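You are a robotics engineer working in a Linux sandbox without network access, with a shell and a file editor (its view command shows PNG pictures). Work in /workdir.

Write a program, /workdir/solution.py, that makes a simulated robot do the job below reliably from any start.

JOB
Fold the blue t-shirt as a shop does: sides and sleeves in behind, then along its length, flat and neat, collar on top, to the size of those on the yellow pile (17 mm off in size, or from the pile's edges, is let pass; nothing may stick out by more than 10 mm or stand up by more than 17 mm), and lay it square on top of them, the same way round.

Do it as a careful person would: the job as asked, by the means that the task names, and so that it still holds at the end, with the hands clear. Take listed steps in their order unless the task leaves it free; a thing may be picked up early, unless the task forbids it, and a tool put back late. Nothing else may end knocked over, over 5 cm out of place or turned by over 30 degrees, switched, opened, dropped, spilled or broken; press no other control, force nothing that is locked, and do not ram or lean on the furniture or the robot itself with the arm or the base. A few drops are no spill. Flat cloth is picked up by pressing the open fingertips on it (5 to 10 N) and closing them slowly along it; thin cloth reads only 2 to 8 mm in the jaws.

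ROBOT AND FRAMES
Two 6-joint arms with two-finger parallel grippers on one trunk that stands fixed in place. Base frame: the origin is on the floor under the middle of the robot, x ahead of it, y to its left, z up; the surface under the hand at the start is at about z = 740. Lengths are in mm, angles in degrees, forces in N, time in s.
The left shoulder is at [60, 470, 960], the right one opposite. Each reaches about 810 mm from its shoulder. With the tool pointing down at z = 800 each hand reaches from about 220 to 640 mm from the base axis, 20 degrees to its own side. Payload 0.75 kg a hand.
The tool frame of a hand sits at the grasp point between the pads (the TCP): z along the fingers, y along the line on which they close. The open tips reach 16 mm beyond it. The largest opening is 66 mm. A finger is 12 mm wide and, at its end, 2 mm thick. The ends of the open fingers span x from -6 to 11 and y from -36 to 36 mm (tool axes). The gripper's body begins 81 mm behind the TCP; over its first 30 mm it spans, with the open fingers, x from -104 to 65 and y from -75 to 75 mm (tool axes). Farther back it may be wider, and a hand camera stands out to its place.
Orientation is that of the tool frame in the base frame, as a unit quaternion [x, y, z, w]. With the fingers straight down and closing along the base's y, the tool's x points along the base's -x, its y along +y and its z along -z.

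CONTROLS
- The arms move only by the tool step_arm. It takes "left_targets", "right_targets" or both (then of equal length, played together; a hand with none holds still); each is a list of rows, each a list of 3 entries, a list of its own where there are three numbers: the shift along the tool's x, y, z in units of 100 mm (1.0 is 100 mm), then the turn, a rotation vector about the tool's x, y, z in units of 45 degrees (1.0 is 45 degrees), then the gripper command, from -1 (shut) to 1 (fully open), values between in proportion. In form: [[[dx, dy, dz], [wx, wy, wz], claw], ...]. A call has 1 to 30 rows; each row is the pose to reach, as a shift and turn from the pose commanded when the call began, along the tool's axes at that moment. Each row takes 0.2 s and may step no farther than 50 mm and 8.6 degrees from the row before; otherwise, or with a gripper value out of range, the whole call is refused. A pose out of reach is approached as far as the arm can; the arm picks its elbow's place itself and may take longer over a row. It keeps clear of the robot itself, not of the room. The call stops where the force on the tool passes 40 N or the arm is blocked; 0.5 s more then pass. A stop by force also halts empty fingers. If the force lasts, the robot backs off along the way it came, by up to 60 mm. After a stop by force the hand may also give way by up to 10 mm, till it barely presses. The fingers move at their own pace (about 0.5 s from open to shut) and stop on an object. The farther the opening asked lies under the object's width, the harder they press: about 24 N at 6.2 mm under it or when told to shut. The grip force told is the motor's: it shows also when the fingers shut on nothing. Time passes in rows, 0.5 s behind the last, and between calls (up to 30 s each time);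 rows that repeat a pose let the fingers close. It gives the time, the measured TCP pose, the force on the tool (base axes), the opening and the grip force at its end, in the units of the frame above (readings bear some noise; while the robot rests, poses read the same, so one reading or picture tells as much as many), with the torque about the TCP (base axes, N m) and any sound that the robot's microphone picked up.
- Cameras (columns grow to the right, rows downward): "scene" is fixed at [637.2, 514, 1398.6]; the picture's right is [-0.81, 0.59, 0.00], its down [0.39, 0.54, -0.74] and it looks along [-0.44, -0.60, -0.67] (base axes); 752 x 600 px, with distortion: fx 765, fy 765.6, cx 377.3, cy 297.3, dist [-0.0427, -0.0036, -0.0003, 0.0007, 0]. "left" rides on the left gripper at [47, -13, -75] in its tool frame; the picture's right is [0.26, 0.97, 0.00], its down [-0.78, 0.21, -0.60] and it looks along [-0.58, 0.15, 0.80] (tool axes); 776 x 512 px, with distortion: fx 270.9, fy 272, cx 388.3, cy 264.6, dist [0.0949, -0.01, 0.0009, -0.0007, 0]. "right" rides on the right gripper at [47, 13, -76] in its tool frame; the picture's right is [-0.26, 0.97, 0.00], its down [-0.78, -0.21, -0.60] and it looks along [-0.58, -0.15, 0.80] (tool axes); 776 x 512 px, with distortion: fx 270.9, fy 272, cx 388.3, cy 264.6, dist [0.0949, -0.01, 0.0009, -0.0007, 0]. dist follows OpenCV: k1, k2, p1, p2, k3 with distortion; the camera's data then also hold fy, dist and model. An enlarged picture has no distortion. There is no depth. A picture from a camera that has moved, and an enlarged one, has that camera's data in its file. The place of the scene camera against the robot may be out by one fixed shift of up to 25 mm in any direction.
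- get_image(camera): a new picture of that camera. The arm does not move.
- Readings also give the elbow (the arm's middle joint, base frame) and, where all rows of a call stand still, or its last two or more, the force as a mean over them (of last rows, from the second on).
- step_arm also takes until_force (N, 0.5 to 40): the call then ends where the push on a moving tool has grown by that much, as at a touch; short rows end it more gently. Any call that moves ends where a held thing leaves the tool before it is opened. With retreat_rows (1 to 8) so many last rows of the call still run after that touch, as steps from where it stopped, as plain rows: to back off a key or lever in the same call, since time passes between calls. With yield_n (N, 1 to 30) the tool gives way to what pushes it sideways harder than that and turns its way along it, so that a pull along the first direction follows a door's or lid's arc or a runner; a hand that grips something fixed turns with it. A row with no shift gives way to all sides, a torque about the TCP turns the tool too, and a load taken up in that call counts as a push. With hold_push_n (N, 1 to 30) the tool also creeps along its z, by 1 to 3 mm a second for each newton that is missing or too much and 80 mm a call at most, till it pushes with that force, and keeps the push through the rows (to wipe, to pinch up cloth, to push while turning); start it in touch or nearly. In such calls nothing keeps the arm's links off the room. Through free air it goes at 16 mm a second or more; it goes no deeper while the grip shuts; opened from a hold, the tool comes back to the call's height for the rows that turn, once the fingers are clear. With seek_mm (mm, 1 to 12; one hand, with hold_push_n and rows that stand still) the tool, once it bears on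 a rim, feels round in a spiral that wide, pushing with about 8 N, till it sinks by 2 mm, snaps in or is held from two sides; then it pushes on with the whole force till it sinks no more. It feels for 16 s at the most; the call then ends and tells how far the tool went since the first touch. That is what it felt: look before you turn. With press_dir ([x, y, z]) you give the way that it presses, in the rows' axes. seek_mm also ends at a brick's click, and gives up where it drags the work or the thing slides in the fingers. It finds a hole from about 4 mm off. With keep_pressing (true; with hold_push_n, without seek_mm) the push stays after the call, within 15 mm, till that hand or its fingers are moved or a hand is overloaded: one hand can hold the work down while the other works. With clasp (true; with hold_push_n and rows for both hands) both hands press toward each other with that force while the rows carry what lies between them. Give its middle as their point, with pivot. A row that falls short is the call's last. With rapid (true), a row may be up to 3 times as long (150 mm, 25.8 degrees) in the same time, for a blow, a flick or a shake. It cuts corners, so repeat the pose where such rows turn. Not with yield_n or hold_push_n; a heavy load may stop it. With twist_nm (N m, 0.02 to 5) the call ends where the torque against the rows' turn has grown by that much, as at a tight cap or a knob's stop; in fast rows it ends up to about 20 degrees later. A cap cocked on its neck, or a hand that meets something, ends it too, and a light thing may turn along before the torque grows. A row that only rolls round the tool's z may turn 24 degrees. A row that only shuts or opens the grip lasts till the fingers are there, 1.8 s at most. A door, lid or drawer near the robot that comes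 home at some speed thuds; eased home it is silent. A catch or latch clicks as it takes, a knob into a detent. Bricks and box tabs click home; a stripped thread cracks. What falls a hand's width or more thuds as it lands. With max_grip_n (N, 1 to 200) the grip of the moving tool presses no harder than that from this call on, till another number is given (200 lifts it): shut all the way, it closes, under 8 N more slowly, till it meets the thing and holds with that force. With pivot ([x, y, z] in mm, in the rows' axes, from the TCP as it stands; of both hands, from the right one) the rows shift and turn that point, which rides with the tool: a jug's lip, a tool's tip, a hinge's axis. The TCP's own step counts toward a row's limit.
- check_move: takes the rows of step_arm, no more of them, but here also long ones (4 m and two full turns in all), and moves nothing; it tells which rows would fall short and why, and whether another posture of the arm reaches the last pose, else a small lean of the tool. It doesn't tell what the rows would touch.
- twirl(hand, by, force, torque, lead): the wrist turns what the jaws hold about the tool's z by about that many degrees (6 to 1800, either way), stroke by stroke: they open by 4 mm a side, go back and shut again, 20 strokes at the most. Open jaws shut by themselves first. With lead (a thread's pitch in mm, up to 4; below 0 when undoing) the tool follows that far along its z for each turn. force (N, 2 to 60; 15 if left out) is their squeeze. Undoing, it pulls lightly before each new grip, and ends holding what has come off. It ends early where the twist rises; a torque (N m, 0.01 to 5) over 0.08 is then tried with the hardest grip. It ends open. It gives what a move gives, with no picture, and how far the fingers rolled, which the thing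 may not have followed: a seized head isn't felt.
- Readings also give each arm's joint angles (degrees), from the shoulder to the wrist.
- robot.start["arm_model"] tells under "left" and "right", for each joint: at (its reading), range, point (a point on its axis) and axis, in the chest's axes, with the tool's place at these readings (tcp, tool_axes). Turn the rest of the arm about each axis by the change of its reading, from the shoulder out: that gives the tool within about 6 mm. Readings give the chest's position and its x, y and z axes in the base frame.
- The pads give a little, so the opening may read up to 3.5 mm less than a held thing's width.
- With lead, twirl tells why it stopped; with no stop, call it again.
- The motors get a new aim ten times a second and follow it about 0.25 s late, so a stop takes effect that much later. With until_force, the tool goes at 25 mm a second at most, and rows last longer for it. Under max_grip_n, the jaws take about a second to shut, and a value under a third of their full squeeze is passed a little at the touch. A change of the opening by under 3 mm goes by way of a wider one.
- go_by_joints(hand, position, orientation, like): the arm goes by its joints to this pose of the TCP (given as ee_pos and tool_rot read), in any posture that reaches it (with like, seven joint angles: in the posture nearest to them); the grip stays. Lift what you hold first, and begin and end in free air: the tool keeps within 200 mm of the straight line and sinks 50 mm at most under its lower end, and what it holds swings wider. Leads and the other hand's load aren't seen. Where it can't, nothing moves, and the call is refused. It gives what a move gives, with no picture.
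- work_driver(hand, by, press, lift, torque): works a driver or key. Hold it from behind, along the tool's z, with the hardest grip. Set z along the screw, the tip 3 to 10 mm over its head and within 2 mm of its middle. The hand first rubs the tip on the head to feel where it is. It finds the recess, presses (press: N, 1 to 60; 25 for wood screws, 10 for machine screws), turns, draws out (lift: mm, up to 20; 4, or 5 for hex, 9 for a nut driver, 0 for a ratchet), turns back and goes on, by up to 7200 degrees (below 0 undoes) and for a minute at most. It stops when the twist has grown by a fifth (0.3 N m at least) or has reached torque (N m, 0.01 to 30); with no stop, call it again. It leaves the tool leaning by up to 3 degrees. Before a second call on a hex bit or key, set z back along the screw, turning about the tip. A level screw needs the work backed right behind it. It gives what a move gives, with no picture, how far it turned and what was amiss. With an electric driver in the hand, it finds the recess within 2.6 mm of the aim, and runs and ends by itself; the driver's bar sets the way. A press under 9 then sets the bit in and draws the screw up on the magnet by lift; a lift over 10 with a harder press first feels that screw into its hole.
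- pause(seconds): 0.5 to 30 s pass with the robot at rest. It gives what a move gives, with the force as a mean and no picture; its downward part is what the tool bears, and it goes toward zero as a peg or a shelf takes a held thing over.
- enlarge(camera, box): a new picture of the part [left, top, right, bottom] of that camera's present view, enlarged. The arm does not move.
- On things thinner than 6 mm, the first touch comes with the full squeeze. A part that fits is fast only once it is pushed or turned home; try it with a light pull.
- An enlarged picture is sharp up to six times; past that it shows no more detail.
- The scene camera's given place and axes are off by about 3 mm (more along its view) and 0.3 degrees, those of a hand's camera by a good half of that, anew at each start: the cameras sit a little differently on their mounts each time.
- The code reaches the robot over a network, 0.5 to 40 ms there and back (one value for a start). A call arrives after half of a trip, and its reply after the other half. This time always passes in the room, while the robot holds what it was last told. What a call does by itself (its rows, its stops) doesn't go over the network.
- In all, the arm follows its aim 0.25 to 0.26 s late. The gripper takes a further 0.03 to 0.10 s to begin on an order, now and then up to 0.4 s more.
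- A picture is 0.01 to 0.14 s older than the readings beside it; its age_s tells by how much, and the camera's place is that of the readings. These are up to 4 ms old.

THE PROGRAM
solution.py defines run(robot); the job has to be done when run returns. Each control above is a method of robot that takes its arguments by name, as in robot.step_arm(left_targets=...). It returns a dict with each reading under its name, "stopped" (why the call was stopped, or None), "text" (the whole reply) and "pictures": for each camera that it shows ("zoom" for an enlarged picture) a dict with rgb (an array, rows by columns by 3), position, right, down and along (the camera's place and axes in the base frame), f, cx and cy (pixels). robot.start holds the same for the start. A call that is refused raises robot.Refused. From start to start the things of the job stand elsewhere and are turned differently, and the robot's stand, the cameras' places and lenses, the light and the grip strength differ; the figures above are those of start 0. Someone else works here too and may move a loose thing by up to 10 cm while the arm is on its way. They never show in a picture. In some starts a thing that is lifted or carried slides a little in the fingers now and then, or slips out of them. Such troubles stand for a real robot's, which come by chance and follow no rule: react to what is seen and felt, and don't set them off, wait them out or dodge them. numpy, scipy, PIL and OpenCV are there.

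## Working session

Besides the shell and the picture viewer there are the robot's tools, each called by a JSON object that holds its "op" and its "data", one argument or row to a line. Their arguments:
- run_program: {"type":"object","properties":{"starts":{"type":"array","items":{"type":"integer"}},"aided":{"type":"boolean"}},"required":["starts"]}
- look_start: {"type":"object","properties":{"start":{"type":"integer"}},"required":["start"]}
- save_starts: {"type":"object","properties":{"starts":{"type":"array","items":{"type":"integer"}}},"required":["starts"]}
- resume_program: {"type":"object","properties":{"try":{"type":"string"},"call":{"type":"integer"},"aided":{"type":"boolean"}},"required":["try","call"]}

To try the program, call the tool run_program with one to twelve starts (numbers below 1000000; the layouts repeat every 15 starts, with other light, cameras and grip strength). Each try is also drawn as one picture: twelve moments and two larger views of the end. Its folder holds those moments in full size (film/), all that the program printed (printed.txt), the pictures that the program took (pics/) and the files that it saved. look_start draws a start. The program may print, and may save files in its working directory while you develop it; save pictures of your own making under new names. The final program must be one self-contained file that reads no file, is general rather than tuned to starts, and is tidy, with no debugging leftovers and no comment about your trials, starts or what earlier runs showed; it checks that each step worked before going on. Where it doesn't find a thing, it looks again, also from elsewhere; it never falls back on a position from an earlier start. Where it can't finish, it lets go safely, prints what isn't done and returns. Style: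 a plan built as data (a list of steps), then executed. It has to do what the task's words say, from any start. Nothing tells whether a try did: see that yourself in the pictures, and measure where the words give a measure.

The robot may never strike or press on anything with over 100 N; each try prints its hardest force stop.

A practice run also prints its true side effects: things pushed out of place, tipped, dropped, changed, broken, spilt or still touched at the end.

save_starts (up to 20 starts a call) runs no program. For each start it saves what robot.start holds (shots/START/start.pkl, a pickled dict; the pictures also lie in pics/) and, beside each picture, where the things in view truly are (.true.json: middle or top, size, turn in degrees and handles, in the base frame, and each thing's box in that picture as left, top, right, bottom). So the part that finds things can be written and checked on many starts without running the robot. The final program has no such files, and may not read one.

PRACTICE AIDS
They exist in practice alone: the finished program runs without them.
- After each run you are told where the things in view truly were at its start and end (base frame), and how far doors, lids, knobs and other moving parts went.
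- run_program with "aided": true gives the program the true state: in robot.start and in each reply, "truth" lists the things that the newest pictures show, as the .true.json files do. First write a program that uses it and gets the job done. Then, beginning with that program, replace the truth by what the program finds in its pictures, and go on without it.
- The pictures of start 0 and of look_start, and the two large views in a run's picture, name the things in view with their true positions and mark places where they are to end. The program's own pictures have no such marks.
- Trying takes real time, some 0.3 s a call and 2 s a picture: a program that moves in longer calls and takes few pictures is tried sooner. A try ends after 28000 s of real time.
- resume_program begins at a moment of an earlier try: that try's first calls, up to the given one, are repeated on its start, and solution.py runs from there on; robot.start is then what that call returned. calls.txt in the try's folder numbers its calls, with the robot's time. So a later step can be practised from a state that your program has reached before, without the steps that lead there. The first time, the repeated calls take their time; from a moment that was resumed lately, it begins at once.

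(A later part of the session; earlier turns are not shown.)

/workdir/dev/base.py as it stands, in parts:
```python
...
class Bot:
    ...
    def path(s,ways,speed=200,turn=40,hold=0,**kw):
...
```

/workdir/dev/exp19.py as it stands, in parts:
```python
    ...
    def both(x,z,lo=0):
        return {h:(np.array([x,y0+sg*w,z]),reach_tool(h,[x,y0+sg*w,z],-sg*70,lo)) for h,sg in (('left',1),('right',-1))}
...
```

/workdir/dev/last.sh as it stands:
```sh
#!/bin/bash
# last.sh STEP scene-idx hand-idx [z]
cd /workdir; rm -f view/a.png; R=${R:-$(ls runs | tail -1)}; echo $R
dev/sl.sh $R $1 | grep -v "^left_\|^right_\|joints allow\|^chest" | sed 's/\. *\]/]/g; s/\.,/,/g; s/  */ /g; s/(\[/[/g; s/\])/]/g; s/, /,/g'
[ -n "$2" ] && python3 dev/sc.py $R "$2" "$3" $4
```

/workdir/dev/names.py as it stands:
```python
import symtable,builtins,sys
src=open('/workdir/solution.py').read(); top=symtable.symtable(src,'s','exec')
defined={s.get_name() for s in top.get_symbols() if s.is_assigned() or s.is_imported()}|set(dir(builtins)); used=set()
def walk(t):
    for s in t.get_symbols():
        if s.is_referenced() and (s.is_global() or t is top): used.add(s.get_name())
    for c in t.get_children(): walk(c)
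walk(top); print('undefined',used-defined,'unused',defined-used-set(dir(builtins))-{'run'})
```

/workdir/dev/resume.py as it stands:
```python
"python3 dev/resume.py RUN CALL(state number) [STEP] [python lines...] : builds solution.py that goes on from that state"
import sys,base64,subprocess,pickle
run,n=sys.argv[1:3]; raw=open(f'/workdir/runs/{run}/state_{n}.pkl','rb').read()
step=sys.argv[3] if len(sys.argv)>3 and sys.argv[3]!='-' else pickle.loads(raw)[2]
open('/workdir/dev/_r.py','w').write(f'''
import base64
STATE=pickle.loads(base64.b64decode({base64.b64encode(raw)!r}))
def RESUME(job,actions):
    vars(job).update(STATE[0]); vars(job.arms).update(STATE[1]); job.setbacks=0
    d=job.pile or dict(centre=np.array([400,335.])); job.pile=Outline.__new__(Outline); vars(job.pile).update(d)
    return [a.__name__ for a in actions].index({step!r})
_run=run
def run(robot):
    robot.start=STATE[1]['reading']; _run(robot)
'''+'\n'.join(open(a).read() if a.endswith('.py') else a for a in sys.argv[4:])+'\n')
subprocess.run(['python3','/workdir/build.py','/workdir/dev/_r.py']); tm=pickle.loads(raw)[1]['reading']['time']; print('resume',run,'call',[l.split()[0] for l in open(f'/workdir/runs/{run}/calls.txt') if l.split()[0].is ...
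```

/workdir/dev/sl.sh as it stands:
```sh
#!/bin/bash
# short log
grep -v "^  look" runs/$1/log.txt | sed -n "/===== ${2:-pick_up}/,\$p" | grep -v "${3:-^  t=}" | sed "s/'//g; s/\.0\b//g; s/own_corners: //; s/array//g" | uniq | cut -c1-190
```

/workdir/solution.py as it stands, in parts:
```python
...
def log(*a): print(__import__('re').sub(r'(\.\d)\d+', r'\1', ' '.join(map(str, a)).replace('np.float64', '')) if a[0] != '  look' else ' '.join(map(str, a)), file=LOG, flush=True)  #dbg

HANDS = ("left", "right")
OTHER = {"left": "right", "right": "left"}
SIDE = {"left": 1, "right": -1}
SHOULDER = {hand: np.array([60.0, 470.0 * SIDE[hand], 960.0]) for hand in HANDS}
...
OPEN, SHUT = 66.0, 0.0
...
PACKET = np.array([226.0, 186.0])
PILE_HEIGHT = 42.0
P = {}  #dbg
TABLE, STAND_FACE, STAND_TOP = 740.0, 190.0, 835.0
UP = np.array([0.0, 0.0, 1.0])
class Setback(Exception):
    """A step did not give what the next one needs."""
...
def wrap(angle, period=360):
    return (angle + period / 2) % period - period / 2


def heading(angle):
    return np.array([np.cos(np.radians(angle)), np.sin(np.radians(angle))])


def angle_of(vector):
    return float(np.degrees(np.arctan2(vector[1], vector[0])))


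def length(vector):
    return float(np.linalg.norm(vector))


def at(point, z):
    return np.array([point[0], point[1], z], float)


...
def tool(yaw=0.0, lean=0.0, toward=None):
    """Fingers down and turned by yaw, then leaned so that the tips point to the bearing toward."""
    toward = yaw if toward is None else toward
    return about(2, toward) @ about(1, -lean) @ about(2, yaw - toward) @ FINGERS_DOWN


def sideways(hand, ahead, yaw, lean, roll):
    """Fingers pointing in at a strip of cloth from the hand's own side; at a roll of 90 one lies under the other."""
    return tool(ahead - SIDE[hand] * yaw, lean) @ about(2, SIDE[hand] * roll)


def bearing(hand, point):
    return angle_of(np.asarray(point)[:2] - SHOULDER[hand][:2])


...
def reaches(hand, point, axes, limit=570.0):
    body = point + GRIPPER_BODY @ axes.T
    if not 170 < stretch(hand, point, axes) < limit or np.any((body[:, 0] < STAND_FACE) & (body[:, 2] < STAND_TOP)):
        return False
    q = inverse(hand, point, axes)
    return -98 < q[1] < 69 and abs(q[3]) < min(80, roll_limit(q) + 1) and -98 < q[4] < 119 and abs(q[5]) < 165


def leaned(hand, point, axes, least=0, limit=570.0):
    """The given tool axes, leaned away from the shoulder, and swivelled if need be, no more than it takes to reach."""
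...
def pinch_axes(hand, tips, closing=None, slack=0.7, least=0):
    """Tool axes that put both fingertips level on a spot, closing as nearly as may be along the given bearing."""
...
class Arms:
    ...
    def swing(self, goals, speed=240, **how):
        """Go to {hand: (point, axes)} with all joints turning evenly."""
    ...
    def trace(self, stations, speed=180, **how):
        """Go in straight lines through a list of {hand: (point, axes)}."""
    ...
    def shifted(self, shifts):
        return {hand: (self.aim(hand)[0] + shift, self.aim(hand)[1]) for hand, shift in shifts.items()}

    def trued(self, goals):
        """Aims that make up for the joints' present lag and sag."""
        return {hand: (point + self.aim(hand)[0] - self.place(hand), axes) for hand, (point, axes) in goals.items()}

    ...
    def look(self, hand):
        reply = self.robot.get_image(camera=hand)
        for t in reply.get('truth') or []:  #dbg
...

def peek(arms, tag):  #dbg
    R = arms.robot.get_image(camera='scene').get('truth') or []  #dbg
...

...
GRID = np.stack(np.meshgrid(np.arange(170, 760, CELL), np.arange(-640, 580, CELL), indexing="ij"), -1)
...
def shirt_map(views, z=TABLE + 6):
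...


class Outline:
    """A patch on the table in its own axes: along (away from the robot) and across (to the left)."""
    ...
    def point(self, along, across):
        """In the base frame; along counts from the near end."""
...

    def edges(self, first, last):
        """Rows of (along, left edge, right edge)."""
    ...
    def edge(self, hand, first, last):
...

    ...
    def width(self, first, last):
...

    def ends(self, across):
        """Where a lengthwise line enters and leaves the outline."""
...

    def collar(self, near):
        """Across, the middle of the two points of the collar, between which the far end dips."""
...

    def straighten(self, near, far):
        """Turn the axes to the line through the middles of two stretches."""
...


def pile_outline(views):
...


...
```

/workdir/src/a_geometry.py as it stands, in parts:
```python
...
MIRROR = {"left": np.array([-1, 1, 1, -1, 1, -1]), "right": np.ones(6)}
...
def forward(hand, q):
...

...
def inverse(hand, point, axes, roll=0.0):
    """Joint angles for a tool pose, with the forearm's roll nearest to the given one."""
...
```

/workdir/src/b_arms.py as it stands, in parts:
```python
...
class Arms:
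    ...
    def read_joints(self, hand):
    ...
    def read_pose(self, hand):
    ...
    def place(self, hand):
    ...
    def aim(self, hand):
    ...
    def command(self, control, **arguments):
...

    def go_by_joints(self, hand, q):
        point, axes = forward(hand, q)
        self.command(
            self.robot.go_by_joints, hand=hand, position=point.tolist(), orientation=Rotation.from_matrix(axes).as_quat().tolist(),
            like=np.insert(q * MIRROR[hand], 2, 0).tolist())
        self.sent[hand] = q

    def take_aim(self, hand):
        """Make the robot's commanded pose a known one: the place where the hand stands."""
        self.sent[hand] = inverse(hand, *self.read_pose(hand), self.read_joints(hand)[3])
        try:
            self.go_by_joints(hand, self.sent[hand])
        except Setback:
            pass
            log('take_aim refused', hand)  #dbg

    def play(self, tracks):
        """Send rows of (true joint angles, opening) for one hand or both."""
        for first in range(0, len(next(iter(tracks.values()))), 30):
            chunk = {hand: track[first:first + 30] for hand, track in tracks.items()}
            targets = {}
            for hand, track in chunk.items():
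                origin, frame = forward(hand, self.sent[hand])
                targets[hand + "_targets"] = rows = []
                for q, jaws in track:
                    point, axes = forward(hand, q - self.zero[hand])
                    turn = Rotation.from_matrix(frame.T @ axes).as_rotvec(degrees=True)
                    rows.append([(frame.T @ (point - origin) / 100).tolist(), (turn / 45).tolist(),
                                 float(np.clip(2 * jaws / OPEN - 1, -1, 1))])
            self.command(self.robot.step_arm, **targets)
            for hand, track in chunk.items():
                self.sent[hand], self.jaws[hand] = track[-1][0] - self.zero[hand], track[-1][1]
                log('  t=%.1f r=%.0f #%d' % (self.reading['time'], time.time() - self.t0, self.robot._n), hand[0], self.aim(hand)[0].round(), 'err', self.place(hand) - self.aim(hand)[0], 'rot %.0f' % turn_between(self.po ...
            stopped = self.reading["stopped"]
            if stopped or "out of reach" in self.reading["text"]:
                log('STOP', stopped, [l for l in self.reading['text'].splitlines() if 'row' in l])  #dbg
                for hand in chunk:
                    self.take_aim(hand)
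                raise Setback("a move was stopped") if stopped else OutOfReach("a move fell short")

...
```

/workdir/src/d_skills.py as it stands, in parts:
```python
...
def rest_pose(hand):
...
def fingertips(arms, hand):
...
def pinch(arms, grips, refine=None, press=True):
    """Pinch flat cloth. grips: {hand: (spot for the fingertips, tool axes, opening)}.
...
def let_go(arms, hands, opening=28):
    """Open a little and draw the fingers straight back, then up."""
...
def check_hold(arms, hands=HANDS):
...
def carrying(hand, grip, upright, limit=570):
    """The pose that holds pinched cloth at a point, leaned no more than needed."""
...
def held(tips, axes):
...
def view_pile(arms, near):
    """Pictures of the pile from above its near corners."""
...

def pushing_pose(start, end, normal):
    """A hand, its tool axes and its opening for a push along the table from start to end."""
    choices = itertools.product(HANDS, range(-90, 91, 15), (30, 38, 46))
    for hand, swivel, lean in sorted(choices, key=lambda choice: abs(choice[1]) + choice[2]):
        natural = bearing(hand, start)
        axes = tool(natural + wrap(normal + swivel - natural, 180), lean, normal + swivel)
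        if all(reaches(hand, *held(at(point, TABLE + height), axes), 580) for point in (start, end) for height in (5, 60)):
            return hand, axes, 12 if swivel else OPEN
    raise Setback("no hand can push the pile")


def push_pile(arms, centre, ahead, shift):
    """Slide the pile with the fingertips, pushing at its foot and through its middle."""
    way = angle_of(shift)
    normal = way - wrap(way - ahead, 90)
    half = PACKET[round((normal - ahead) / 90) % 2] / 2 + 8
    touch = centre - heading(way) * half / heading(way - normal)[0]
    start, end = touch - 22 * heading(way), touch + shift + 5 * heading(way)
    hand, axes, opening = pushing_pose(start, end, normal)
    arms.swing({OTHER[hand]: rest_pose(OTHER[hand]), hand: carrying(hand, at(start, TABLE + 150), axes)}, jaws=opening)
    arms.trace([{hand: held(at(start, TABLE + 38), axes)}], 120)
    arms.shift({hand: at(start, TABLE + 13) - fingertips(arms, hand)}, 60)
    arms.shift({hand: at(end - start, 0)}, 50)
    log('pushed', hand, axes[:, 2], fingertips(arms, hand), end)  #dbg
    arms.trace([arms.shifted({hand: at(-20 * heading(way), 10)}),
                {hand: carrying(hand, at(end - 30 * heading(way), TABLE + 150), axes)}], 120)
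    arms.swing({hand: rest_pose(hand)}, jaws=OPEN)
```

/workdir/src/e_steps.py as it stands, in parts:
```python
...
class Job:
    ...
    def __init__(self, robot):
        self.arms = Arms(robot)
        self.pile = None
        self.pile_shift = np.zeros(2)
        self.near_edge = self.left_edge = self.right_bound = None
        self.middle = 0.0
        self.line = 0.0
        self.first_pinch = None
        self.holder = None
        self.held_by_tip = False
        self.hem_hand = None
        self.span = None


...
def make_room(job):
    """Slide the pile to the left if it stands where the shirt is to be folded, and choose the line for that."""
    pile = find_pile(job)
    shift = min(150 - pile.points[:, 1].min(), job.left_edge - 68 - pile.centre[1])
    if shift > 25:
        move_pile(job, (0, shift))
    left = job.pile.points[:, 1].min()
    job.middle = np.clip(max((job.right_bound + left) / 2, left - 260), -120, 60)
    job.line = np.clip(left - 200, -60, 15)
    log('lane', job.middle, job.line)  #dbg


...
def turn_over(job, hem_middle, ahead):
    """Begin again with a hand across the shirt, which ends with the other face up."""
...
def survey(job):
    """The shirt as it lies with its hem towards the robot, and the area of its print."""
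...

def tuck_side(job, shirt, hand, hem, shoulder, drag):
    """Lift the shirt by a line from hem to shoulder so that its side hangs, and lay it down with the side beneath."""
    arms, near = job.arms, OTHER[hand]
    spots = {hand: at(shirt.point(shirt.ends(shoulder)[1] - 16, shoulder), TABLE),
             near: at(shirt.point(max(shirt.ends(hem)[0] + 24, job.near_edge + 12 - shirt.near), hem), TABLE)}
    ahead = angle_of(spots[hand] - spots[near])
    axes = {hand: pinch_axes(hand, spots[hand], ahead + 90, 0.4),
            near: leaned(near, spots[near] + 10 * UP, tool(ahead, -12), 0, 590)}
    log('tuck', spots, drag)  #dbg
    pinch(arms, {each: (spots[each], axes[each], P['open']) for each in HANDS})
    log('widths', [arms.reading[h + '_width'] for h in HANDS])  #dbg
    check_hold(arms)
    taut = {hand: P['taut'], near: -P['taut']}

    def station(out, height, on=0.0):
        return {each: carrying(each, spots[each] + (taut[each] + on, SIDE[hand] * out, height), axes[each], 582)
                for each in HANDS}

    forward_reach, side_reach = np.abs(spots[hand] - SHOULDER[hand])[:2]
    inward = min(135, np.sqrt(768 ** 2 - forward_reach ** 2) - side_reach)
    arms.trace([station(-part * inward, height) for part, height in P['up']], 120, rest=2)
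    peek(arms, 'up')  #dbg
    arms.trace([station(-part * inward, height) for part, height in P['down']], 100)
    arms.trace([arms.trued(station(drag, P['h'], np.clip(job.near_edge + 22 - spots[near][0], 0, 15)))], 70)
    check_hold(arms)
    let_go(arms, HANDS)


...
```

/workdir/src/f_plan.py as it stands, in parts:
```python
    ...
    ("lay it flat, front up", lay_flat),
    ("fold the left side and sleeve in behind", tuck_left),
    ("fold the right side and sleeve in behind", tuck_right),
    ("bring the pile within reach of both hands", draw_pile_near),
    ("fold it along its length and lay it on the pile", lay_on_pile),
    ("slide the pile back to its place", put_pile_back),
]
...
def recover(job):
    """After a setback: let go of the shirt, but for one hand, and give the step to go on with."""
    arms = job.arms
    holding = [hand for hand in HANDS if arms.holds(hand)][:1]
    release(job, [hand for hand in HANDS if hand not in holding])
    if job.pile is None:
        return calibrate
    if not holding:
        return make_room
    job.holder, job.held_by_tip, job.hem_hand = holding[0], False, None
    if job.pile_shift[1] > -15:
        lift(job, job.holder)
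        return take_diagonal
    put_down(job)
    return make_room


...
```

View /workdir/view/a.png

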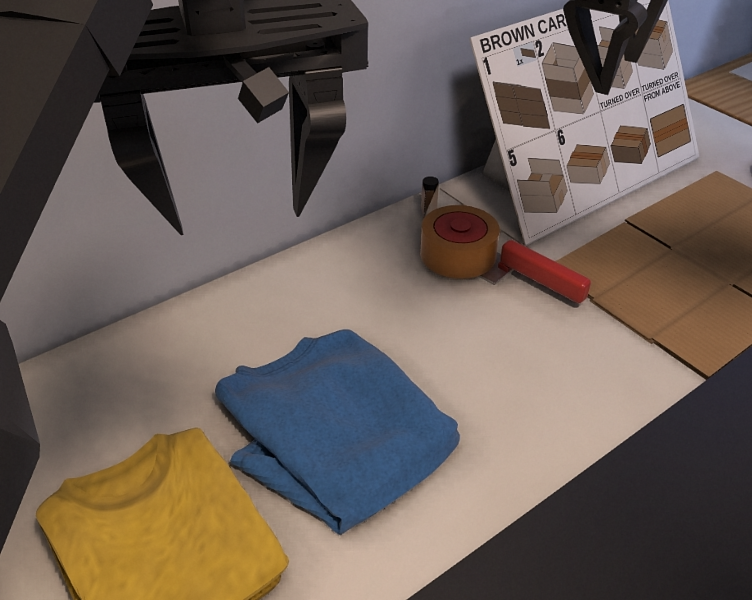

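```bash
cd /workdir && cp -r src old/src_0745 && cp dev/p.py old/src_0745/p.txt && python3 - <<'E'
import re
s=open('src/e_steps.py').read()
a=s.index('def tuck_side('); 
new='''def turn_under(arms, grips, outward, opening, drag):
    """Lift the cloth by a line so that the flap outside it hangs, and lay it down again with the flap beneath.

    grips: {hand: (spot on the line, tool axes, depth of the flap there, room to move inward)}.
    """
    pinch(arms, {hand: (spot, axes, opening) for hand, (spot, axes, _, _) in grips.items()})
    log('widths', [arms.reading[h + '_width'] for h in HANDS])  #dbg
    check_hold(arms)
    taut = {hand: 3 * heading(angle_of(grips[hand][0] - grips[OTHER[hand]][0])) for hand in HANDS}

    def station(inward, height, shift=np.zeros(3)):
        return {hand: carrying(hand, spot + shift + at(taut[hand] - inward * min(depth + 8, room) * heading(outward),
                                                       height * (depth + 20)), axes, 582)
                for hand, (spot, axes, depth, room) in grips.items()}

    arms.trace([station(0.1, 0.4), station(0.5, 0.83), station(1, 1)], 120, rest=2)
    peek(arms, 'up')  #dbg
    arms.trace([station(0.9, 0.83), station(0.45, 0.57), station(0.16, 0.34)], 100)
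    arms.trace([arms.trued(station(0, 0, at(drag, 14)))], 70)
    check_hold(arms)
    let_go(arms, HANDS)


def tuck_side(job, shirt, hand, hem, shoulder, drag):
    """Turn one side under along the line between two places across the shirt, at its hem and at its shoulder."""
    near = OTHER[hand]
    far_spot = at(shirt.point(shirt.ends(shoulder)[1] - 16, shoulder), TABLE)
    near_spot = at(shirt.point(max(shirt.ends(hem)[0] + 24, job.near_edge + 12 - shirt.near), hem), TABLE)
    ahead = angle_of(far_spot - near_spot)
    forward_reach, side_reach = np.abs(far_spot - SHOULDER[hand])[:2]
    grips = {hand: (far_spot, pinch_axes(hand, far_spot, ahead + 90, 0.4), 130,
                    np.sqrt(768 ** 2 - forward_reach ** 2) - side_reach),
             near: (near_spot, leaned(near, near_spot + 10 * UP, tool(ahead, -12), 0, 590), P['dh'], np.inf)}
    log('tuck', far_spot, near_spot, drag)  #dbg
    turn_under(job.arms, grips, 90 * SIDE[hand], 34, (np.clip(job.near_edge + 22 - near_spot[0], 0, 15), SIDE[hand] * drag))


def tuck_right(job):
    shirt, printed = survey(job)
    middle = shirt.middle(40, 80)
    if printed < P.get('print', 600):
        return turn_over(job, shirt.point(0, middle), 180)
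    tuck_side(job, shirt, "right", middle - P['wh'] / 2 + 8, shirt.collar(middle) - P['ws'] / 2 + 8, P['drag'])


def tuck_left(job):
    shirt, _ = survey(job)
    hem, shoulder = shirt.edge("right", 30, 70), shirt.edge("right", 340, 380)
    tuck_side(job, shirt, "left", hem + P['wh'] - 8, shoulder + P['ws'] - 8, P['drag'])


def cross_line(strip, along):
    """Spots and tool axes for pinching a strip of cloth near both its edges."""
    line, half = strip.middle(along - 20, along + 20), strip.width(along - 20, along + 20) / 2 - P['in2']
    return {hand: (at(strip.point(along, line + SIDE[hand] * half), TABLE), sideways(hand, strip.ahead, 80, 28, 0))
            for hand in HANDS}


def tuck_hem(job):
    """Begin the fold along the length with a short flap: a long one would hang so high that the sides fall open."""
    strip, _ = survey(job)
    strip.straighten((40, 80), (300, 360))
    grips = {hand: (spot, axes, P['H1'] + P['more'], np.inf) for hand, (spot, axes) in cross_line(strip, P['H1']).items()}
    turn_under(job.arms, grips, strip.ahead + 180, 38, (0, 0))


def find_pile(job):
    job.pile = pile_outline(view_pile(job.arms, job.pile.centre))
    log('pile', job.pile.centre, job.pile.ahead, job.pile.size); peek(job.arms, 'pile')  #dbg
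    return job.pile


def move_pile(job, axis, goal, ahead, slack):
    """Slide the pile along x (0) or y (1) to a goal, turning it to the bearing ahead."""
    for _ in range(2):
        shift = (goal - job.pile.centre[axis]) * np.eye(2)[axis]
        if length(shift) < slack:
            return
        push_pile(job.arms, job.pile, shift, ahead)
        job.pile.centre = job.pile.centre + shift
        find_pile(job)


def draw_pile_near(job):
    """Slide the pile to the left of the packet, nearer to the robot than the collar."""
    packet, _ = survey(job)
    goal = (packet.points[:, 0].max() - P['gap'], packet.points[packet.points[:, 0] < 480, 1].max() + 118)
    job.arms.swing({"right": rest_pose("right")})
    find_pile(job)
    for axis in (0, 1):
        move_pile(job, axis, goal[axis], 0, 15)


def lay_on_pile(job):
    """Raise the packet where the fold is to be, take it behind the pile and draw it over the far edge."""
    arms, pile = job.arms, job.pile
    packet, _ = survey(job)
    packet.straighten((30, 60), (180, 220))
    grips = cross_line(packet, packet.size[0] - P['L1'])
    pinch(arms, {hand: (spot, axes, 38) for hand, (spot, axes) in grips.items()})
    log('widths', [arms.reading[h + '_width'] for h in HANDS])  #dbg
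    check_hold(arms)
    start, half = (grips["left"][0] + grips["right"][0])[:2] / 2, length(grips["left"][0] - grips["right"][0]) / 2 + P['out2']

    def station(middle, ahead, height):
        spots = {hand: at(middle + SIDE[hand] * half * heading(ahead + 90), TABLE + height) for hand in HANDS}
        yaws = {hand: max(P['yaw3'], SIDE[hand] * (ahead - bearing(hand, spots[hand]))) for hand in HANDS}
        return {hand: carrying(hand, spots[hand], sideways(hand, ahead, yaws[hand], P['lean3'], 0), 586) for hand in HANDS}

    def over(back, height, aside=0):
        return arms.trued(station(pile.centre + np.array([PACKET[0] / 2 - back, aside]) @ pile.axes, pile.ahead, height))

    arms.trace([station(start + on * packet.axes[0], packet.ahead, height) for on, height in P['rise']], 110)
    peek(arms, 'hung')  #dbg
    for k, part in enumerate(P['path']):
        arms.trace([over(*stop) for stop in part], 70)
        peek(arms, k)  #dbg
    check_hold(arms)
    let_go(arms, HANDS, 40)
    arms.swing({"right": rest_pose("right")})
    arms.swing({'right': (np.array([pile.centre[0] - 20, pile.centre[1] - 240, 860]), tool(75, 58))}); arms.look('right'); arms.swing({'right': rest_pose('right')})  #dbg
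    done = Outline(shirt_map(view_pile(arms, pile.centre), TABLE + PILE_HEIGHT + 14), pile.ahead)  #dbg
    log('done', done.centre - pile.centre, done.size, 'widths', [round(done.width(a, a + 10)) for a in range(15, 210, 45)]); peek(arms, 'done')  #dbg


def put_pile_back(job):
    centre, ahead = job.pile_home
    for axis in (0, 1):
        move_pile(job, axis, centre[axis], ahead, 15)
'''
s=s[:a]+new
s=s.replace("        self.pile_shift = np.zeros(2)\n","        self.pile_home = None\n")
s=s.replace('''    shift = min(150 - pile.points[:, 1].min(), job.left_edge - 68 - pile.centre[1])
    if shift > 25:
        move_pile(job, (0, shift))
''','''    job.pile_home = job.pile_home or (pile.centre, pile.ahead)
    shift = min(150 - pile.points[:, 1].min(), job.left_edge - 68 - pile.centre[1])
    if shift > 25:
        move_pile(job, 1, pile.centre[1] + shift, pile.ahead, 25)
''')
open('src/e_steps.py','w').write(s)

s=open('src/d_skills.py').read()
a=s.index('def pushing_pose(')
s=s[:a]+'''def pushing_pose(start, end, normal):
    """A hand, its tool axes and its opening for a push along the table from start to end."""
    choices = itertools.product(HANDS, range(-90, 91, 15), (30, 38, 46, 20, 10, 0, -10, -20))
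    for hand, swivel, lean in sorted(choices, key=lambda choice: abs(choice[1]) + abs(choice[2] - 30)):
        natural = bearing(hand, start)
        axes = tool(natural + wrap(normal + swivel - natural, 180), lean, normal + swivel)
        if all(reaches(hand, *held(at(point, TABLE + height), axes), 580) for point in (start, end) for height in (5, 60)):
            return hand, axes, 12 if swivel else OPEN
    raise Setback("no hand can push the pile")


def push_pile(arms, pile, shift, ahead):
    """Slide the pile with the spread fingertips, pushing at its foot and through its middle; it turns to lie against both."""
    way = angle_of(shift)
    normal = way - wrap(way - ahead, 90)
    half = PACKET[round((normal - ahead) / 90) % 2] / 2 + 8
    touch = pile.centre - heading(way) * half / heading(way - normal)[0]
    start, end = touch - 20 * heading(way), touch + shift + 5 * heading(way)
    hand, axes, opening = pushing_pose(start, end, normal)
    arms.swing({OTHER[hand]: rest_pose(OTHER[hand]), hand: carrying(hand, at(start, TABLE + 150), axes)}, jaws=opening)
    arms.trace([{hand: held(at(start, TABLE + 38), axes)}], 120)
    arms.shift({hand: at(start, TABLE + 13) - fingertips(arms, hand)}, 60)
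    peek(arms, 'push')  #dbg
    arms.shift({hand: at(end - start, 0)}, 50)
    log('pushed', hand, axes[:, 2], opening, fingertips(arms, hand), end)  #dbg
    arms.trace([arms.shifted({hand: at(-18 * heading(way), 10)}),
                {hand: carrying(hand, at(end - 22 * heading(way), TABLE + 150), axes)}], 120)
    arms.swing({hand: rest_pose(hand)}, jaws=OPEN)
'''
open('src/d_skills.py','w').write(s)

s=open('src/f_plan.py').read()
s=s.replace('''    ("fold the left side and sleeve in behind", tuck_left),
    ("fold the right side and sleeve in behind", tuck_right),
''','''    ("fold the right side and sleeve in behind", tuck_right),
    ("fold the left side and sleeve in behind", tuck_left),
    ("fold the hem in behind", tuck_hem),
''').replace("job.pile_shift[1] > -15","job.pile.centre[1] > 235")
open('src/f_plan.py','w').write(s)
E
cat > dev/p.py <<'E'
P.update(lay=[(646,385),(556,352),(410,235),(285,110),(214,16)])
P.update(dh=88, wh=156, ws=182, drag=4)
P.update(H1=135, more=8, gap=292, L1=222, in2=23, out2=3, yaw3=62, lean3=32)
P.update(rise=[(8,45),(35,90),(60,122)])
P.update(path=[[(-22,108,-110),(-18,108,0)],[(30,110,4),(100,100,4)],[(160,82,4),(205,64,4),(217,58,4)]])
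E
cat > dev/r7.py <<'E'
P['print']=-1
_R=RESUME
def RESUME(job,actions):
    i=_R(job,actions)
    job.near_edge,job.left_edge,job.right_bound,job.line=208,540,-270,0
    job.pile=Outline((np.abs(GRID[...,0]-402)<118)&(np.abs(GRID[...,1]-338)<100))
    job.pile_home=(np.array([396,334.]),0)
    return i
E
python3 dev/resume.py 034_start7 104 lay_flat dev/p.py dev/r7.py; python3 dev/names.py; python3 - <<'E'
import sys; sys.path.insert(0,'/workdir')
import os; os.chdir('/tmp')
exec(open('/workdir/solution.py').read())
for s,e,n in (((545,335),(470,335),180),((665,245),(460,245),180),((620,245),(460,245),180),((208,200),(290,200),0),((208,200),(400,200),0),((345,456),(345,290),-90),((400,80),(400,240),90),((524,80),(524,140),90)):
    h,ax,o=pushing_pose(np.array(s,float),np.array(e,float),n); print(s,e,h,ax[:,2].round(2),o)
E
```

```text
resume 034_start7 call ['103'] lay_flat
undefined set() unused set()
(545, 335) (470, 335) left [-0.3  0.  -0.9] 66.0
(665, 245) (460, 245) left [ 0.3 -0.  -0.9] 66.0
(620, 245) (460, 245) left [ 0.2 -0.  -1. ] 66.0
(208, 200) (290, 200) left [ 0.  0. -1.] 66.0
(208, 200) (400, 200) left [ 0.  0. -1.] 66.0
(345, 456) (345, 290) left [ 0.  -0.5 -0.9] 66.0
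(400, 80) (400, 240) left [ 0.   0.3 -0.9] 66.0
(524, 80) (524, 140) left [-0.  -0.3 -0.9] 66.0
```

```bash
cd /workdir && python3 - <<'E'
s=open('src/e_steps.py').read()
a=s.index('def put_pile_back(')
s=s[:a]+'''def put_pile_back(job):
    centre, ahead = job.pile_home
    for axis in (0, 1):
        shift = (centre - job.pile.centre) * np.eye(2)[axis]
        if length(shift) > 15:
            push_pile(job.arms, job.pile, shift, ahead)
            job.pile.centre = job.pile.centre + shift
    view_pile(job.arms, job.pile.centre); peek(job.arms, 'back')  #dbg
'''
open('src/e_steps.py','w').write(s)
E
python3 dev/resume.py 034_start7 104 lay_flat dev/p.py dev/r7.py
```

```text
resume 034_start7 call ['103'] lay_flat
```

{"op": "resume_program", "data": {
  "try": "034_start7",
  "call": 103,
  "aided": true
}}

```text
start 7: the program ran to its end; ended at 256 s after 51 calls; force stops 1, the hardest at 40 N; side effects: boat tee is still touched; picture: runs/093_start7/film.png
truly, at the start (base frame, mm): blue t-shirt middle [423.0, 50.0, 768.0], its own corners (two of the hem, then the upper outer ends) [[493.0, 16.0, 742.0], [396.0, 16.0, 741.0], [459.0, 129.0, 741.0], [460.0, 83.0, 777.0]], the middle of its top edge [447.0, 87.0, 769.0], 22% lying open; folded yellow t-shirt middle [399.0, 338.0, 771.0], turned -90.0 degrees; folded yellow t-shirt middle [409.0, 341.0, 750.0], turned -93.0 degrees; red tape gun middle [539.0, -306.0, 769.0], turned 10.0 degrees
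truly, at the end (base frame, mm): blue t-shirt middle [599.0, 125.0, 753.0], its own corners (two of the hem, then the upper outer ends) [[553.0, 72.0, 759.0], [420.0, 145.0, 746.0], [676.0, 252.0, 759.0], [640.0, -6.0, 741.0]], the middle of its top edge [726.0, 73.0, 742.0], 41% lying open; folded yellow t-shirt middle [399.0, 338.0, 771.0], turned -90.0 degrees; folded yellow t-shirt middle [409.0, 341.0, 750.0], turned -93.0 degrees; red tape gun middle [539.0, -306.0, 769.0], turned 10.0 degrees
truly, parts that move: brown carton left top flap turns from 90 (shut) to 0 (open) degrees: 0 at the start, 0 to 0 on the way, 0 at the end; brown carton left wall turns from 90 (shut) to 0 (open) degrees: 2 at the start, 2 to 2 on the way, 2 at the end; brown carton front top flap turns from 90 (shut) to 0 (open) degrees: 0 at the start, 0 to 0 on the way, 0 at the end; brown carton left bottom flap turns from 90 (shut) to 0 (open) degrees: 0 at the start, 0 to 0 on the way, 0 at the end; brown carton front bottom flap turns from 90 (shut) to 0 (open) degrees: 0 at the start, 0 to 0 on the way, 0 at the end; light switch rocker turns from -7 (shut) to 7 (open) degrees: 7 at the start, 7 to 7 on the way, 7 at the end
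fold the left side and sleeve in behind: the cloth slipped out of the fingers
```

```bash
cd /workdir; dev/last.sh lay_flat | grep -v truth | cut -c1-200; ls runs/$(ls runs | tail -1)/pics/*scene.png | wc -l
```

```text
093_start7
===== lay_flat call 1 t 182.7
peek hang [[ 658,140,1220],[ 658,-141,1217]] [[[658,-133,1210],[651,149,1224],[647,173,859],[672,-146,862]],[652,30,788],1236] []
===== tuck_right call 6 t 196.7
peek flat [[ 294,167,1153],[ 297,-167,1157]] [[[201,-130,758],[191,164,747],[540,214,759],[549,-117,762]],[616,45,748],762] [[399,338],-90)]
flat 181 [444. 406] collar 40 0 left [172,173,176,178,180,207,235,167] right [-136,-134,-134,-134,-132,-143,-158,-136]
tuck [590. -43. 740] [220. -52. 740] 4
pinch miss {right: [ 5. ,4.7,11.2],left: [-2.2,0.5,1.1]}
widths [1.9,3.1]
peek up [[214,46,829],[592,89,872]] [[[216,8,759],[204,146,747],[548,221,758],[557,8,742]],[621,115,814],884] [[399,338],-90)]
===== tuck_left call 27 t 228.2
STOP None [left hand out of reach,approached as far as the arm can: row 2 (row 2: the arm would meet the other arm; short by 12 mm and 1 degrees)]
peek flat [[201,-21,925],[ 295,-167,1152]] [[[220,-11,757],[206,138,747],[554,209,759],[572,-27,741]],[626,37,742],774] [[399,338],-90)]
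flat 193 [442. 304] collar 4 0 left [150,156,153,131,149,77,231,163] right [-67,-64,-62,-61,-58,-52,-50,-54]
tuck [586. 124. 740] [224. 80. 740] 4
STOP None [left hand out of reach,approached as far as the arm can: row 6 (row 6: joint 2 at its end (1 is at the shoulder); short by 11 mm and 1 degrees)]
pinch miss {left: [-0.8,-0.3,10.5],right: [-1. ,-2.2,3.1]}
widths [7.8,0]
SETBACK the cloth slipped out of the fingers
peek setback [[587,124,749],[224,77,743]] [[[553,72,759],[420,145,746],[676,252,759],[640,-6,741]],[726,73,742],808] [[399,338],-90)]
5
```

```bash
cd /workdir; sed -n '/===== tuck_right/,$p' runs/093_start7/log.txt | grep -v "truth\|^  look" | cut -c1-210 | sed -n '18,70p'; python3 dev/sc.py 093_start7 "[1,2,3,4]" ""
```

```text
  t=208.6 r=103 #18 l [219. -54. 764.] err [ 2.4  3.4 -4.9] rot 1 w 34.3 F [0.1, 0.5, 1.2] q [-69.  57.  56. -12.  72. -66.]
  t=209.4 r=107 #19 r [584. -41. 759.] err [-1.2  0.3  2.3] rot 1 w 34.3 F [-6.0, -4.6, 10.2] q [ 48.  64.  55. -57.  36.  82.]
  t=209.4 r=107 #19 l [219. -54. 760.] err [ 2.6  3.1 -2.9] rot 1 w 34.3 F [0.2, 0.8, 4.0] q [-69.  57.  56. -12.  71. -66.]
  t=210.2 r=111 #20 l [219. -54. 756.] err [2.4 2.6 1.1] rot 1 w 34.2 F [-2.0, 6.0, 8.7] q [-69.  57.  56. -12.  71. -66.]
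pinch miss {'right': array([ 5. ,  4.7, 11.2]), 'left': array([-2.2,  0.5,  1.1])}
  t=212.5 r=128 #21 r [584. -41. 759.] err [0.2 0.7 2.3] rot 0 w 3.1 F [-2.5, -2.6, 8.8] q [ 48.  64.  55. -57.  36.  82.]
  t=212.5 r=128 #21 l [219. -54. 756.] err [2.9 0.7 0.5] rot 0 w 1.9 F [0.7, 1.7, 8.3] q [-69.  57.  56. -12.  71. -66.]
widths [1.9, 3.1]
  t=216.1 r=162 #22 r [583.  79. 891.] err [ -4.4   0.5 -16.6] rot 2 w 2.9 F [-5.5, -3.1, 2.6] q [  51.   63.   52. -137.   24.  151.]
  t=216.1 r=162 #22 l [219.  44. 860.] err [ -2.2   2.1 -15. ] rot 2 w 1.9 F [2.7, -6.4, -1.3] q [-65.  30.  87. -12.  69. -61.]
peek up [array([214.,  46., 829.]), array([592.,  89., 872.])] [[[216.0, 8.0, 759.0], [204.0, 146.0, 747.0], [548.0, 221.0, 758.0], [557.0, 8.0, 742.0]], [621.0, 115.0, 814.0], 884.0] [([399.0, 338.0], -90.0)]
  t=218.6 r=191 #24 r [584. -23. 799.] err [ -7.3  -5.5 -28.9] rot 3 w 2.9 F [0.2, 0.8, -3.0] q [ 49.  62.  50. -50.  41.  74.]
  t=218.6 r=191 #24 l [219. -37. 788.] err [ 2.3  8.6 -9.8] rot 1 w 1.9 F [-1.9, 7.2, 1.2] q [-68.  50.  63. -12.  71. -65.]
  t=220.2 r=201 #25 r [601. -42. 791.] err [ -8.6   0.7 -21. ] rot 2 w 2.9 F [0.8, 3.4, -1.1] q [ 46.  63.  51. -51.  38.  73.]
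  t=220.2 r=201 #25 l [227. -65. 776.] err [  2.3   7.7 -11.3] rot 1 w 1.9 F [-2.6, 8.9, 1.5] q [-69.  59.  49. -12.  76. -67.]
  t=226.3 r=230 #26 l [227. -65. 778.] err [  1.5   6.5 -15.5] rot 1 w 28.4 F [1.8, -5.5, -0.7] q [-69.  59.  49. -12.  77. -67.]
  t=226.3 r=230 #26 r [601. -42. 793.] err [ -6.7  -3.5 -23.2] rot 2 w 27.9 F [-1.2, 0.1, -1.7] q [ 46.  63.  51. -51.  38.  73.]
  t=228.2 r=236 #27 l [242. -64. 886.] err [ -5.6   5.6 -26.8] rot 3 w 28.4 F [-0.2, 0.1, -2.2] q [-67.  54.  37. -11.  93. -69.]
  t=228.2 r=236 #27 r [550. -48. 880.] err [  0.5  -6.1 -24.8] rot 2 w 27.9 F [5.5, 6.0, -2.1] q [ 50.  45.  68. -52.  41.  76.]
===== tuck_left call 27 t 228.2
  t=229.6 r=237 #28 l [ 385.  170. 1180.] err [-128.4 -223.3 -293.2] rot 34 w 31.5 F [5.7, -10.9, 0.1] q [-45.  12.  52.   4. 101. -23.]
  t=229.6 r=237 #28 r [ 385. -170. 1180.] err [ 160.8  105.1 -296.9] rot 33 w 31.8 F [-0.5, 0.5, -3.2] q [ 45.  12.  52.  -4. 101.  23.]
STOP None ['left hand out of reach, approached as far as the arm can: row 2 (row 2: the arm would meet the other arm; short by 12.0 mm and 1.0 degrees)']
  t=235.2 r=241 #33 l [ 385.  170. 1180.] err [ -95.7 -165.8 -281.4] rot 33 w 66.0 F [-0.4, 2.0, -0.6] q [-45.  12.  52.   4. 101. -23.]
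  t=235.2 r=241 #33 r [ 385. -170. 1180.] err [  2.1   4.9 -17.8] rot 2 w 65.8 F [-0.3, 0.5, -2.9] q [ 45.  12.  52.  -4. 101.  23.]
  t=236.7 r=245 #36 l [ 290.  170. 1180.] err [ -82.5 -193.6 -240.7] rot 32 w 66.0 F [-3.6, 9.3, -1.3] q [-53.  10.  54.   0. 117. -33.]
  t=236.7 r=245 #36 r [ 290. -170. 1180.] err [  5.3   3.6 -11.5] rot 1 w 65.8 F [5.0, 4.5, 4.7] q [ 53.  10.  54.   0. 117.  33.]
peek flat [array([201., -21., 925.]), array([ 295., -167., 1152.])] [[[220.0, -11.0, 757.0], [206.0, 138.0, 747.0], [554.0, 209.0, 759.0], [572.0, -27.0, 741.0]], [626.0, 37.0, 742.0], 774.0] [([399.0, 338.0], 
flat 193.0 [442. 304.] collar 4.0 0.0 left [150, 156, 153, 131, 149, 77, 231, 163] right [-67, -64, -62, -61, -58, -52, -50, -54]
tuck [586. 124. 740.] [224.  80. 740.] 4
  t=238.8 r=253 #40 l [579. 123. 829.] err [-306.1 -137.9  -65. ] rot 44 w 65.1 F [1.5, -4.5, 12.5] q [-40.  51.  57.  25.  54. -59.]
  t=238.8 r=253 #40 r [227.  80. 831.] err [  65.9 -114.9  208.2] rot 11 w 65.8 F [-4.7, -7.9, -3.7] q [69. 59. 38. 11. 87. 61.]
STOP None ['left hand out of reach, approached as far as the arm can: row 6 (row 6: joint 2 at its end (1 is at the shoulder); short by 11.0 mm and 1.0 degrees)']
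  t=243.8 r=284 #45 l [579. 123. 829.] err [ -6.5   3.3 -25.9] rot 2 w 66.0 F [6.7, -6.7, -1.8] q [-40.  51.  57.  25.  54. -59.]
  t=243.8 r=284 #45 r [227.  80. 831.] err [ -1.4  -5.8 -12. ] rot 2 w 65.8 F [-3.6, -8.7, 0.1] q [69. 59. 38. 11. 87. 61.]
  t=244.8 r=290 #46 l [579. 123. 794.] err [-2.4 -0.7 -5.8] rot 1 w 66.0 F [0.0, -0.4, 1.3] q [-40.  55.  58.  26.  51. -61.]
  t=244.8 r=290 #46 r [227.  80. 796.] err [-1.7 -2.7 -7.9] rot 1 w 65.8 F [0.2, 1.3, 1.1] q [69. 61. 40. 11. 82. 60.]
  t=245.7 r=296 #47 l [581. 124. 815.] err [ -9.7   2.6 -27.4] rot 3 w 33.7 F [-1.3, 1.1, -2.1] q [-40.  53.  57.  25.  53. -59.]
  t=245.7 r=296 #47 r [229.  83. 819.] err [ -3.7  -5.5 -16.1] rot 2 w 33.8 F [-3.4, -9.0, 0.8] q [69. 61. 36. 11. 86. 61.]
  t=247.2 r=306 #48 l [581. 124. 764.] err [-3.4 -1.1  0.6] rot 1 w 33.7 F [-4.9, 3.4, 8.5] q [-40.  58.  57.  27.  48. -62.]
  t=247.2 r=306 #48 r [229.  83. 768.] err [-3.  -4.8 -9. ] rot 1 w 33.8 F [-2.4, -4.7, 3.0] q [69. 65. 38. 11. 81. 60.]
  t=247.9 r=313 #49 r [229.  83. 764.] err [-2.3 -5.  -4.9] rot 1 w 34.2 F [-1.4, -4.7, 6.4] q [69. 65. 38. 11. 80. 60.]
  t=248.6 r=319 #50 r [229.  83. 760.] err [-2.6 -4.8 -0.8] rot 1 w 34.3 F [-2.8, -8.2, 10.4] q [69. 66. 38. 11. 80. 60.]
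pinch miss {'left': array([-0.8, -0.3, 10.5]), 'right': array([-1. , -2.2,  3.1])}
  t=255.9 r=367 #51 l [581. 124. 764.] err [-2.  -0.4 -1.3] rot 1 w 7.8 F [-1.1, -0.5, 8.3] q [-40.  58.  57.  27.  48. -62.]
  t=255.9 r=367 #51 r [229.  83. 760.] err [-1.2 -5.7 -1.2] rot 2 w 0.0 F [1.1, -0.3, 13.7] q [69. 66. 38. 11. 80. 60.]
widths [7.8, 0.0]
SETBACK the cloth slipped out of the fingers
peek setback [array([587., 124., 749.]), array([224.,  77., 743.])] [[[553.0, 72.0, 759.0], [420.0, 145.0, 746.0], [676.0, 252.0, 759.0], [640.0, -6.0, 741.0]], [726.0, 73.0, 742.0], 808.0] [([399.0, 338.0], -9
```

View /workdir/view/a.png

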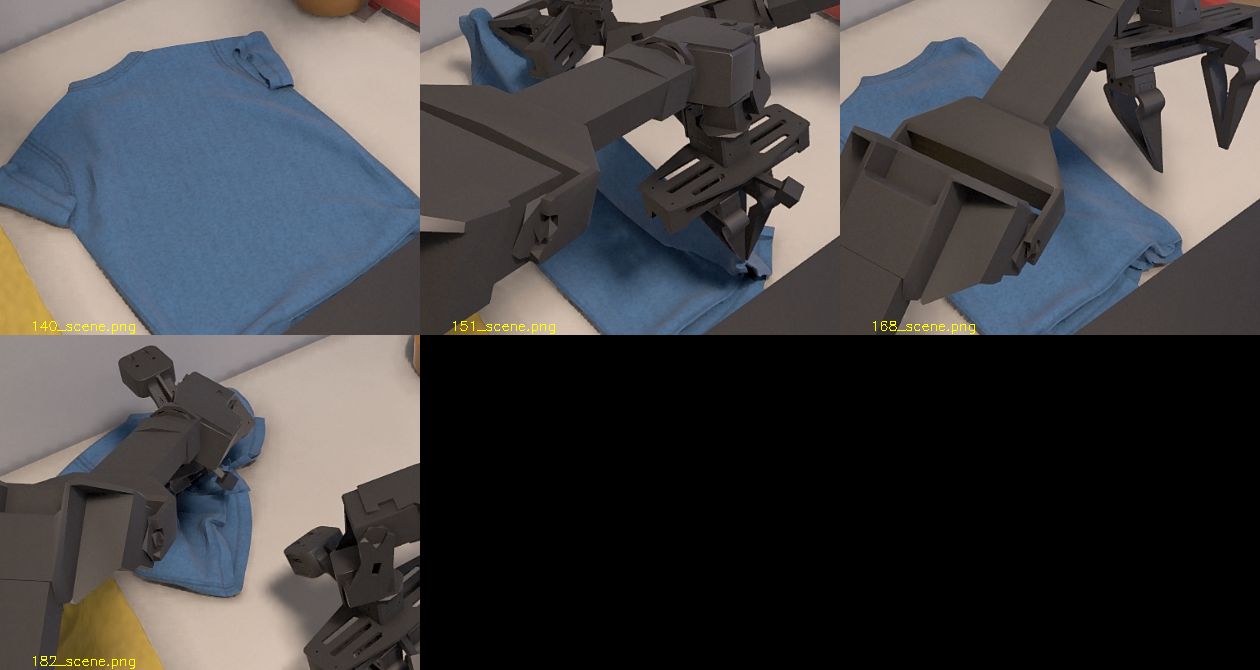

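```bash
cd /workdir && sed -n 160,172p runs/093_start7/calls.txt 2>/dev/null | cut -c1-150; sed -n '128,142p' runs/093_start7/calls.txt | cut -c1-150; python3 - <<'E'
s=open('src/b_arms.py').read()
old=s[s.index("    def go_by_joints("):s.index("    def play(")]
new='''    def go_by_joints(self, hand, q):
        point, axes = forward(hand, q)
        self.command(self.robot.go_by_joints, hand=hand, position=point.tolist(),
                     orientation=Rotation.from_matrix(axes).as_quat().tolist(),
                     like=np.insert(q * MIRROR[hand], 2, 0).tolist())
        self.sent[hand] = q
        if length(self.place(hand) - self.aim(hand)[0]) > 60:
            self.sent[hand] = self.read_joints(hand)
            log('go_by_joints stopped', hand, self.reading['stopped'])  #dbg
            raise Setback("a move was stopped")

    def take_aim(self, hand):
        """Make the robot's commanded pose a known one: the place where the hand stands."""
        self.sent[hand] = inverse(hand, *self.read_pose(hand), self.read_joints(hand)[3])
        try:
            self.go_by_joints(hand, self.sent[hand])
        except Setback:
            pass
            log('take_aim refused', hand)  #dbg

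'''
s=s.replace(old,new)
open('src/b_arms.py','w').write(s)
s=open('src/e_steps.py').read()
s=s.replace('''SIDE[hand] * drag))
''','''SIDE[hand] * drag))
    job.arms.swing({near: rest_pose(near)})
''')
open('src/e_steps.py','w').write(s)
E
sed -i 's/P.update(lay=.*/P.update(lay=[(646,385),(560,352),(420,235),(298,110),(228,16)])/' dev/p.py
python3 dev/resume.py 034_start7 104 lay_flat dev/p.py dev/r7.py
```

```text
128 226.3 s step_arm
129 228.2 s step_arm
130 229.6 s step_arm
131 230.4 s go_by_joints
132 231.1 s go_by_joints
133 232.5 s go_by_joints
134 234.3 s go_by_joints
135 235.2 s step_arm
136 235.2 s get_image
137 235.2 s get_image
138 236.7 s step_arm
139 236.7 s get_image
140 236.8 s get_image
141 236.9 s get_image
142 238.8 s step_arm
resume 034_start7 call ['103'] lay_flat
```

{"op": "resume_program", "data": {
  "try": "034_start7",
  "call": 103,
  "aided": true
}}

```text
start 7: the program ran to its end; ended at 306 s after 78 calls; force stops 0; side effects: none; picture: runs/094_start7/film.png
truly, at the start (base frame, mm): blue t-shirt middle [423.0, 50.0, 768.0], its own corners (two of the hem, then the upper outer ends) [[493.0, 16.0, 742.0], [396.0, 16.0, 741.0], [459.0, 129.0, 741.0], [460.0, 83.0, 777.0]], the middle of its top edge [447.0, 87.0, 769.0], 22% lying open; folded yellow t-shirt middle [399.0, 338.0, 771.0], turned -90.0 degrees; folded yellow t-shirt middle [409.0, 341.0, 750.0], turned -93.0 degrees; red tape gun middle [539.0, -306.0, 769.0], turned 10.0 degrees
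truly, at the end (base frame, mm): blue t-shirt middle [466.0, 30.0, 753.0], its own corners (two of the hem, then the upper outer ends) [[449.0, -25.0, 750.0], [438.0, 91.0, 742.0], [575.0, 74.0, 741.0], [555.0, -14.0, 741.0]], the middle of its top edge [631.0, 30.0, 742.0], 36% lying open; folded yellow t-shirt middle [399.0, 338.0, 771.0], turned -90.0 degrees
truly, parts that move: brown carton left top flap turns from 90 (shut) to 0 (open) degrees: 0 at the start, 0 to 0 on the way, 0 at the end; brown carton left wall turns from 90 (shut) to 0 (open) degrees: 2 at the start, 2 to 2 on the way, 2 at the end; brown carton front top flap turns from 90 (shut) to 0 (open) degrees: 0 at the start, 0 to 0 on the way, 0 at the end; brown carton left bottom flap turns from 90 (shut) to 0 (open) degrees: 0 at the start, 0 to 0 on the way, 0 at the end; brown carton front bottom flap turns from 90 (shut) to 0 (open) degrees: 0 at the start, 0 to 0 on the way, 0 at the end; light switch rocker turns from -7 (shut) to 7 (open) degrees: 7 at the start, 7 to 7 on the way, 7 at the end
bring the pile within reach of both hands: the shirt is shorter than it should be
```

```bash
cd /workdir; dev/last.sh lay_flat | grep -v truth | cut -c1-200; ls runs/$(ls runs | tail -1)/pics/*scene.png | wc -l
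```

```text
094_start7
===== lay_flat call 1 t 182.7
peek hang [[ 658,140,1221],[ 658,-141,1218]] [[[659,-133,1210],[651,150,1225],[640,175,860],[674,-142,862]],[649,31,789],1237] []
===== tuck_right call 6 t 196.7
peek flat [[ 295,166,1153],[ 296,-167,1154]] [[[214,-130,757],[206,162,748],[551,220,759],[545,-137,767]],[629,44,747],767] [[399,338],-90)]
flat 191 [444. 412] collar 38 0 left [170,172,176,177,178,205,234,165] right [-134,-134,-136,-136,-136,-151,-168,-140]
tuck [602. -45. 740] [226. -52. 740] 4
pinch miss {right: [ 4.7,3.8,11.3],left: [-2.7,-0.1,-0.4]}
widths [5.4,4.9]
peek up [[220,47,830],[606,73,869]] [[[221,18,760],[218,140,748],[556,223,757],[553,9,741]],[634,110,812],878] [[399,338],-90)]
STOP None [left hand out of reach,approached as far as the arm can: row 2 (row 2: the arm would meet the other arm; short by 21 mm and 1 degrees)]
===== tuck_left call 32 t 237.7
peek flat [[ 295,167,1150],[ 295,-167,1155]] [[[217,-8,742],[215,142,748],[559,215,758],[562,-12,741]],[635,35,742],769] [[399,338],-90)]
flat 199 [444. 300] collar 32 0 left [150,154,160,164,168,199,230,160] right [-66,-66,-62,-60,-58,-56,-58,-56]
tuck [596. 116. 740] [226. 82. 740] 4
pinch miss {left: [ 3. ,-0.1,4.2],right: [-1.4,-0.1,5.3]}
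widths [3.1,7]
peek up [[601,-20,874],[223,-16,828]] [[[222,-5,742],[223,4,780],[567,60,751],[563,-11,741]],[638,-36,806],886] [[399,338],-90)]
===== tuck_hem call 53 t 271.6
peek flat [[ 295,167,1152],[ 297,-169,1154]] [[[224,-1,742],[227,47,742],[578,73,741],[565,-8,741]],[639,44,742],768] [[399,338],-90)]
flat 203 [444. 190] collar 10 0 left [92,98,102,106,111,116,122,126] right [-62,-62,-60,-60,-58,-54,-52,-51]
pinch miss {left: [2.3,6.6,6.3],right: [-2.3,0.2,9.1]}
widths [2,2.6]
peek up [[479,91,887],[488,-31,885]] [[[459,-12,757],[446,89,766],[576,73,741],[556,-13,741]],[632,31,742],901] [[399,338],-90)]
===== draw_pile_near call 71 t 301.8
peek flat [[ 295,168,1154],[ 294,-169,1154]] [[[449,-25,750],[438,91,742],[575,74,741],[555,-14,741]],[631,30,742],786] [[399,338],-90)]
SETBACK the shirt is shorter than it should be
peek setback [[ 295,168,1154],[ 294,-169,1154]] [[[449,-25,750],[438,91,742],[575,74,741],[555,-14,741]],[631,30,742],786] [[399,338],-90)]
9
```

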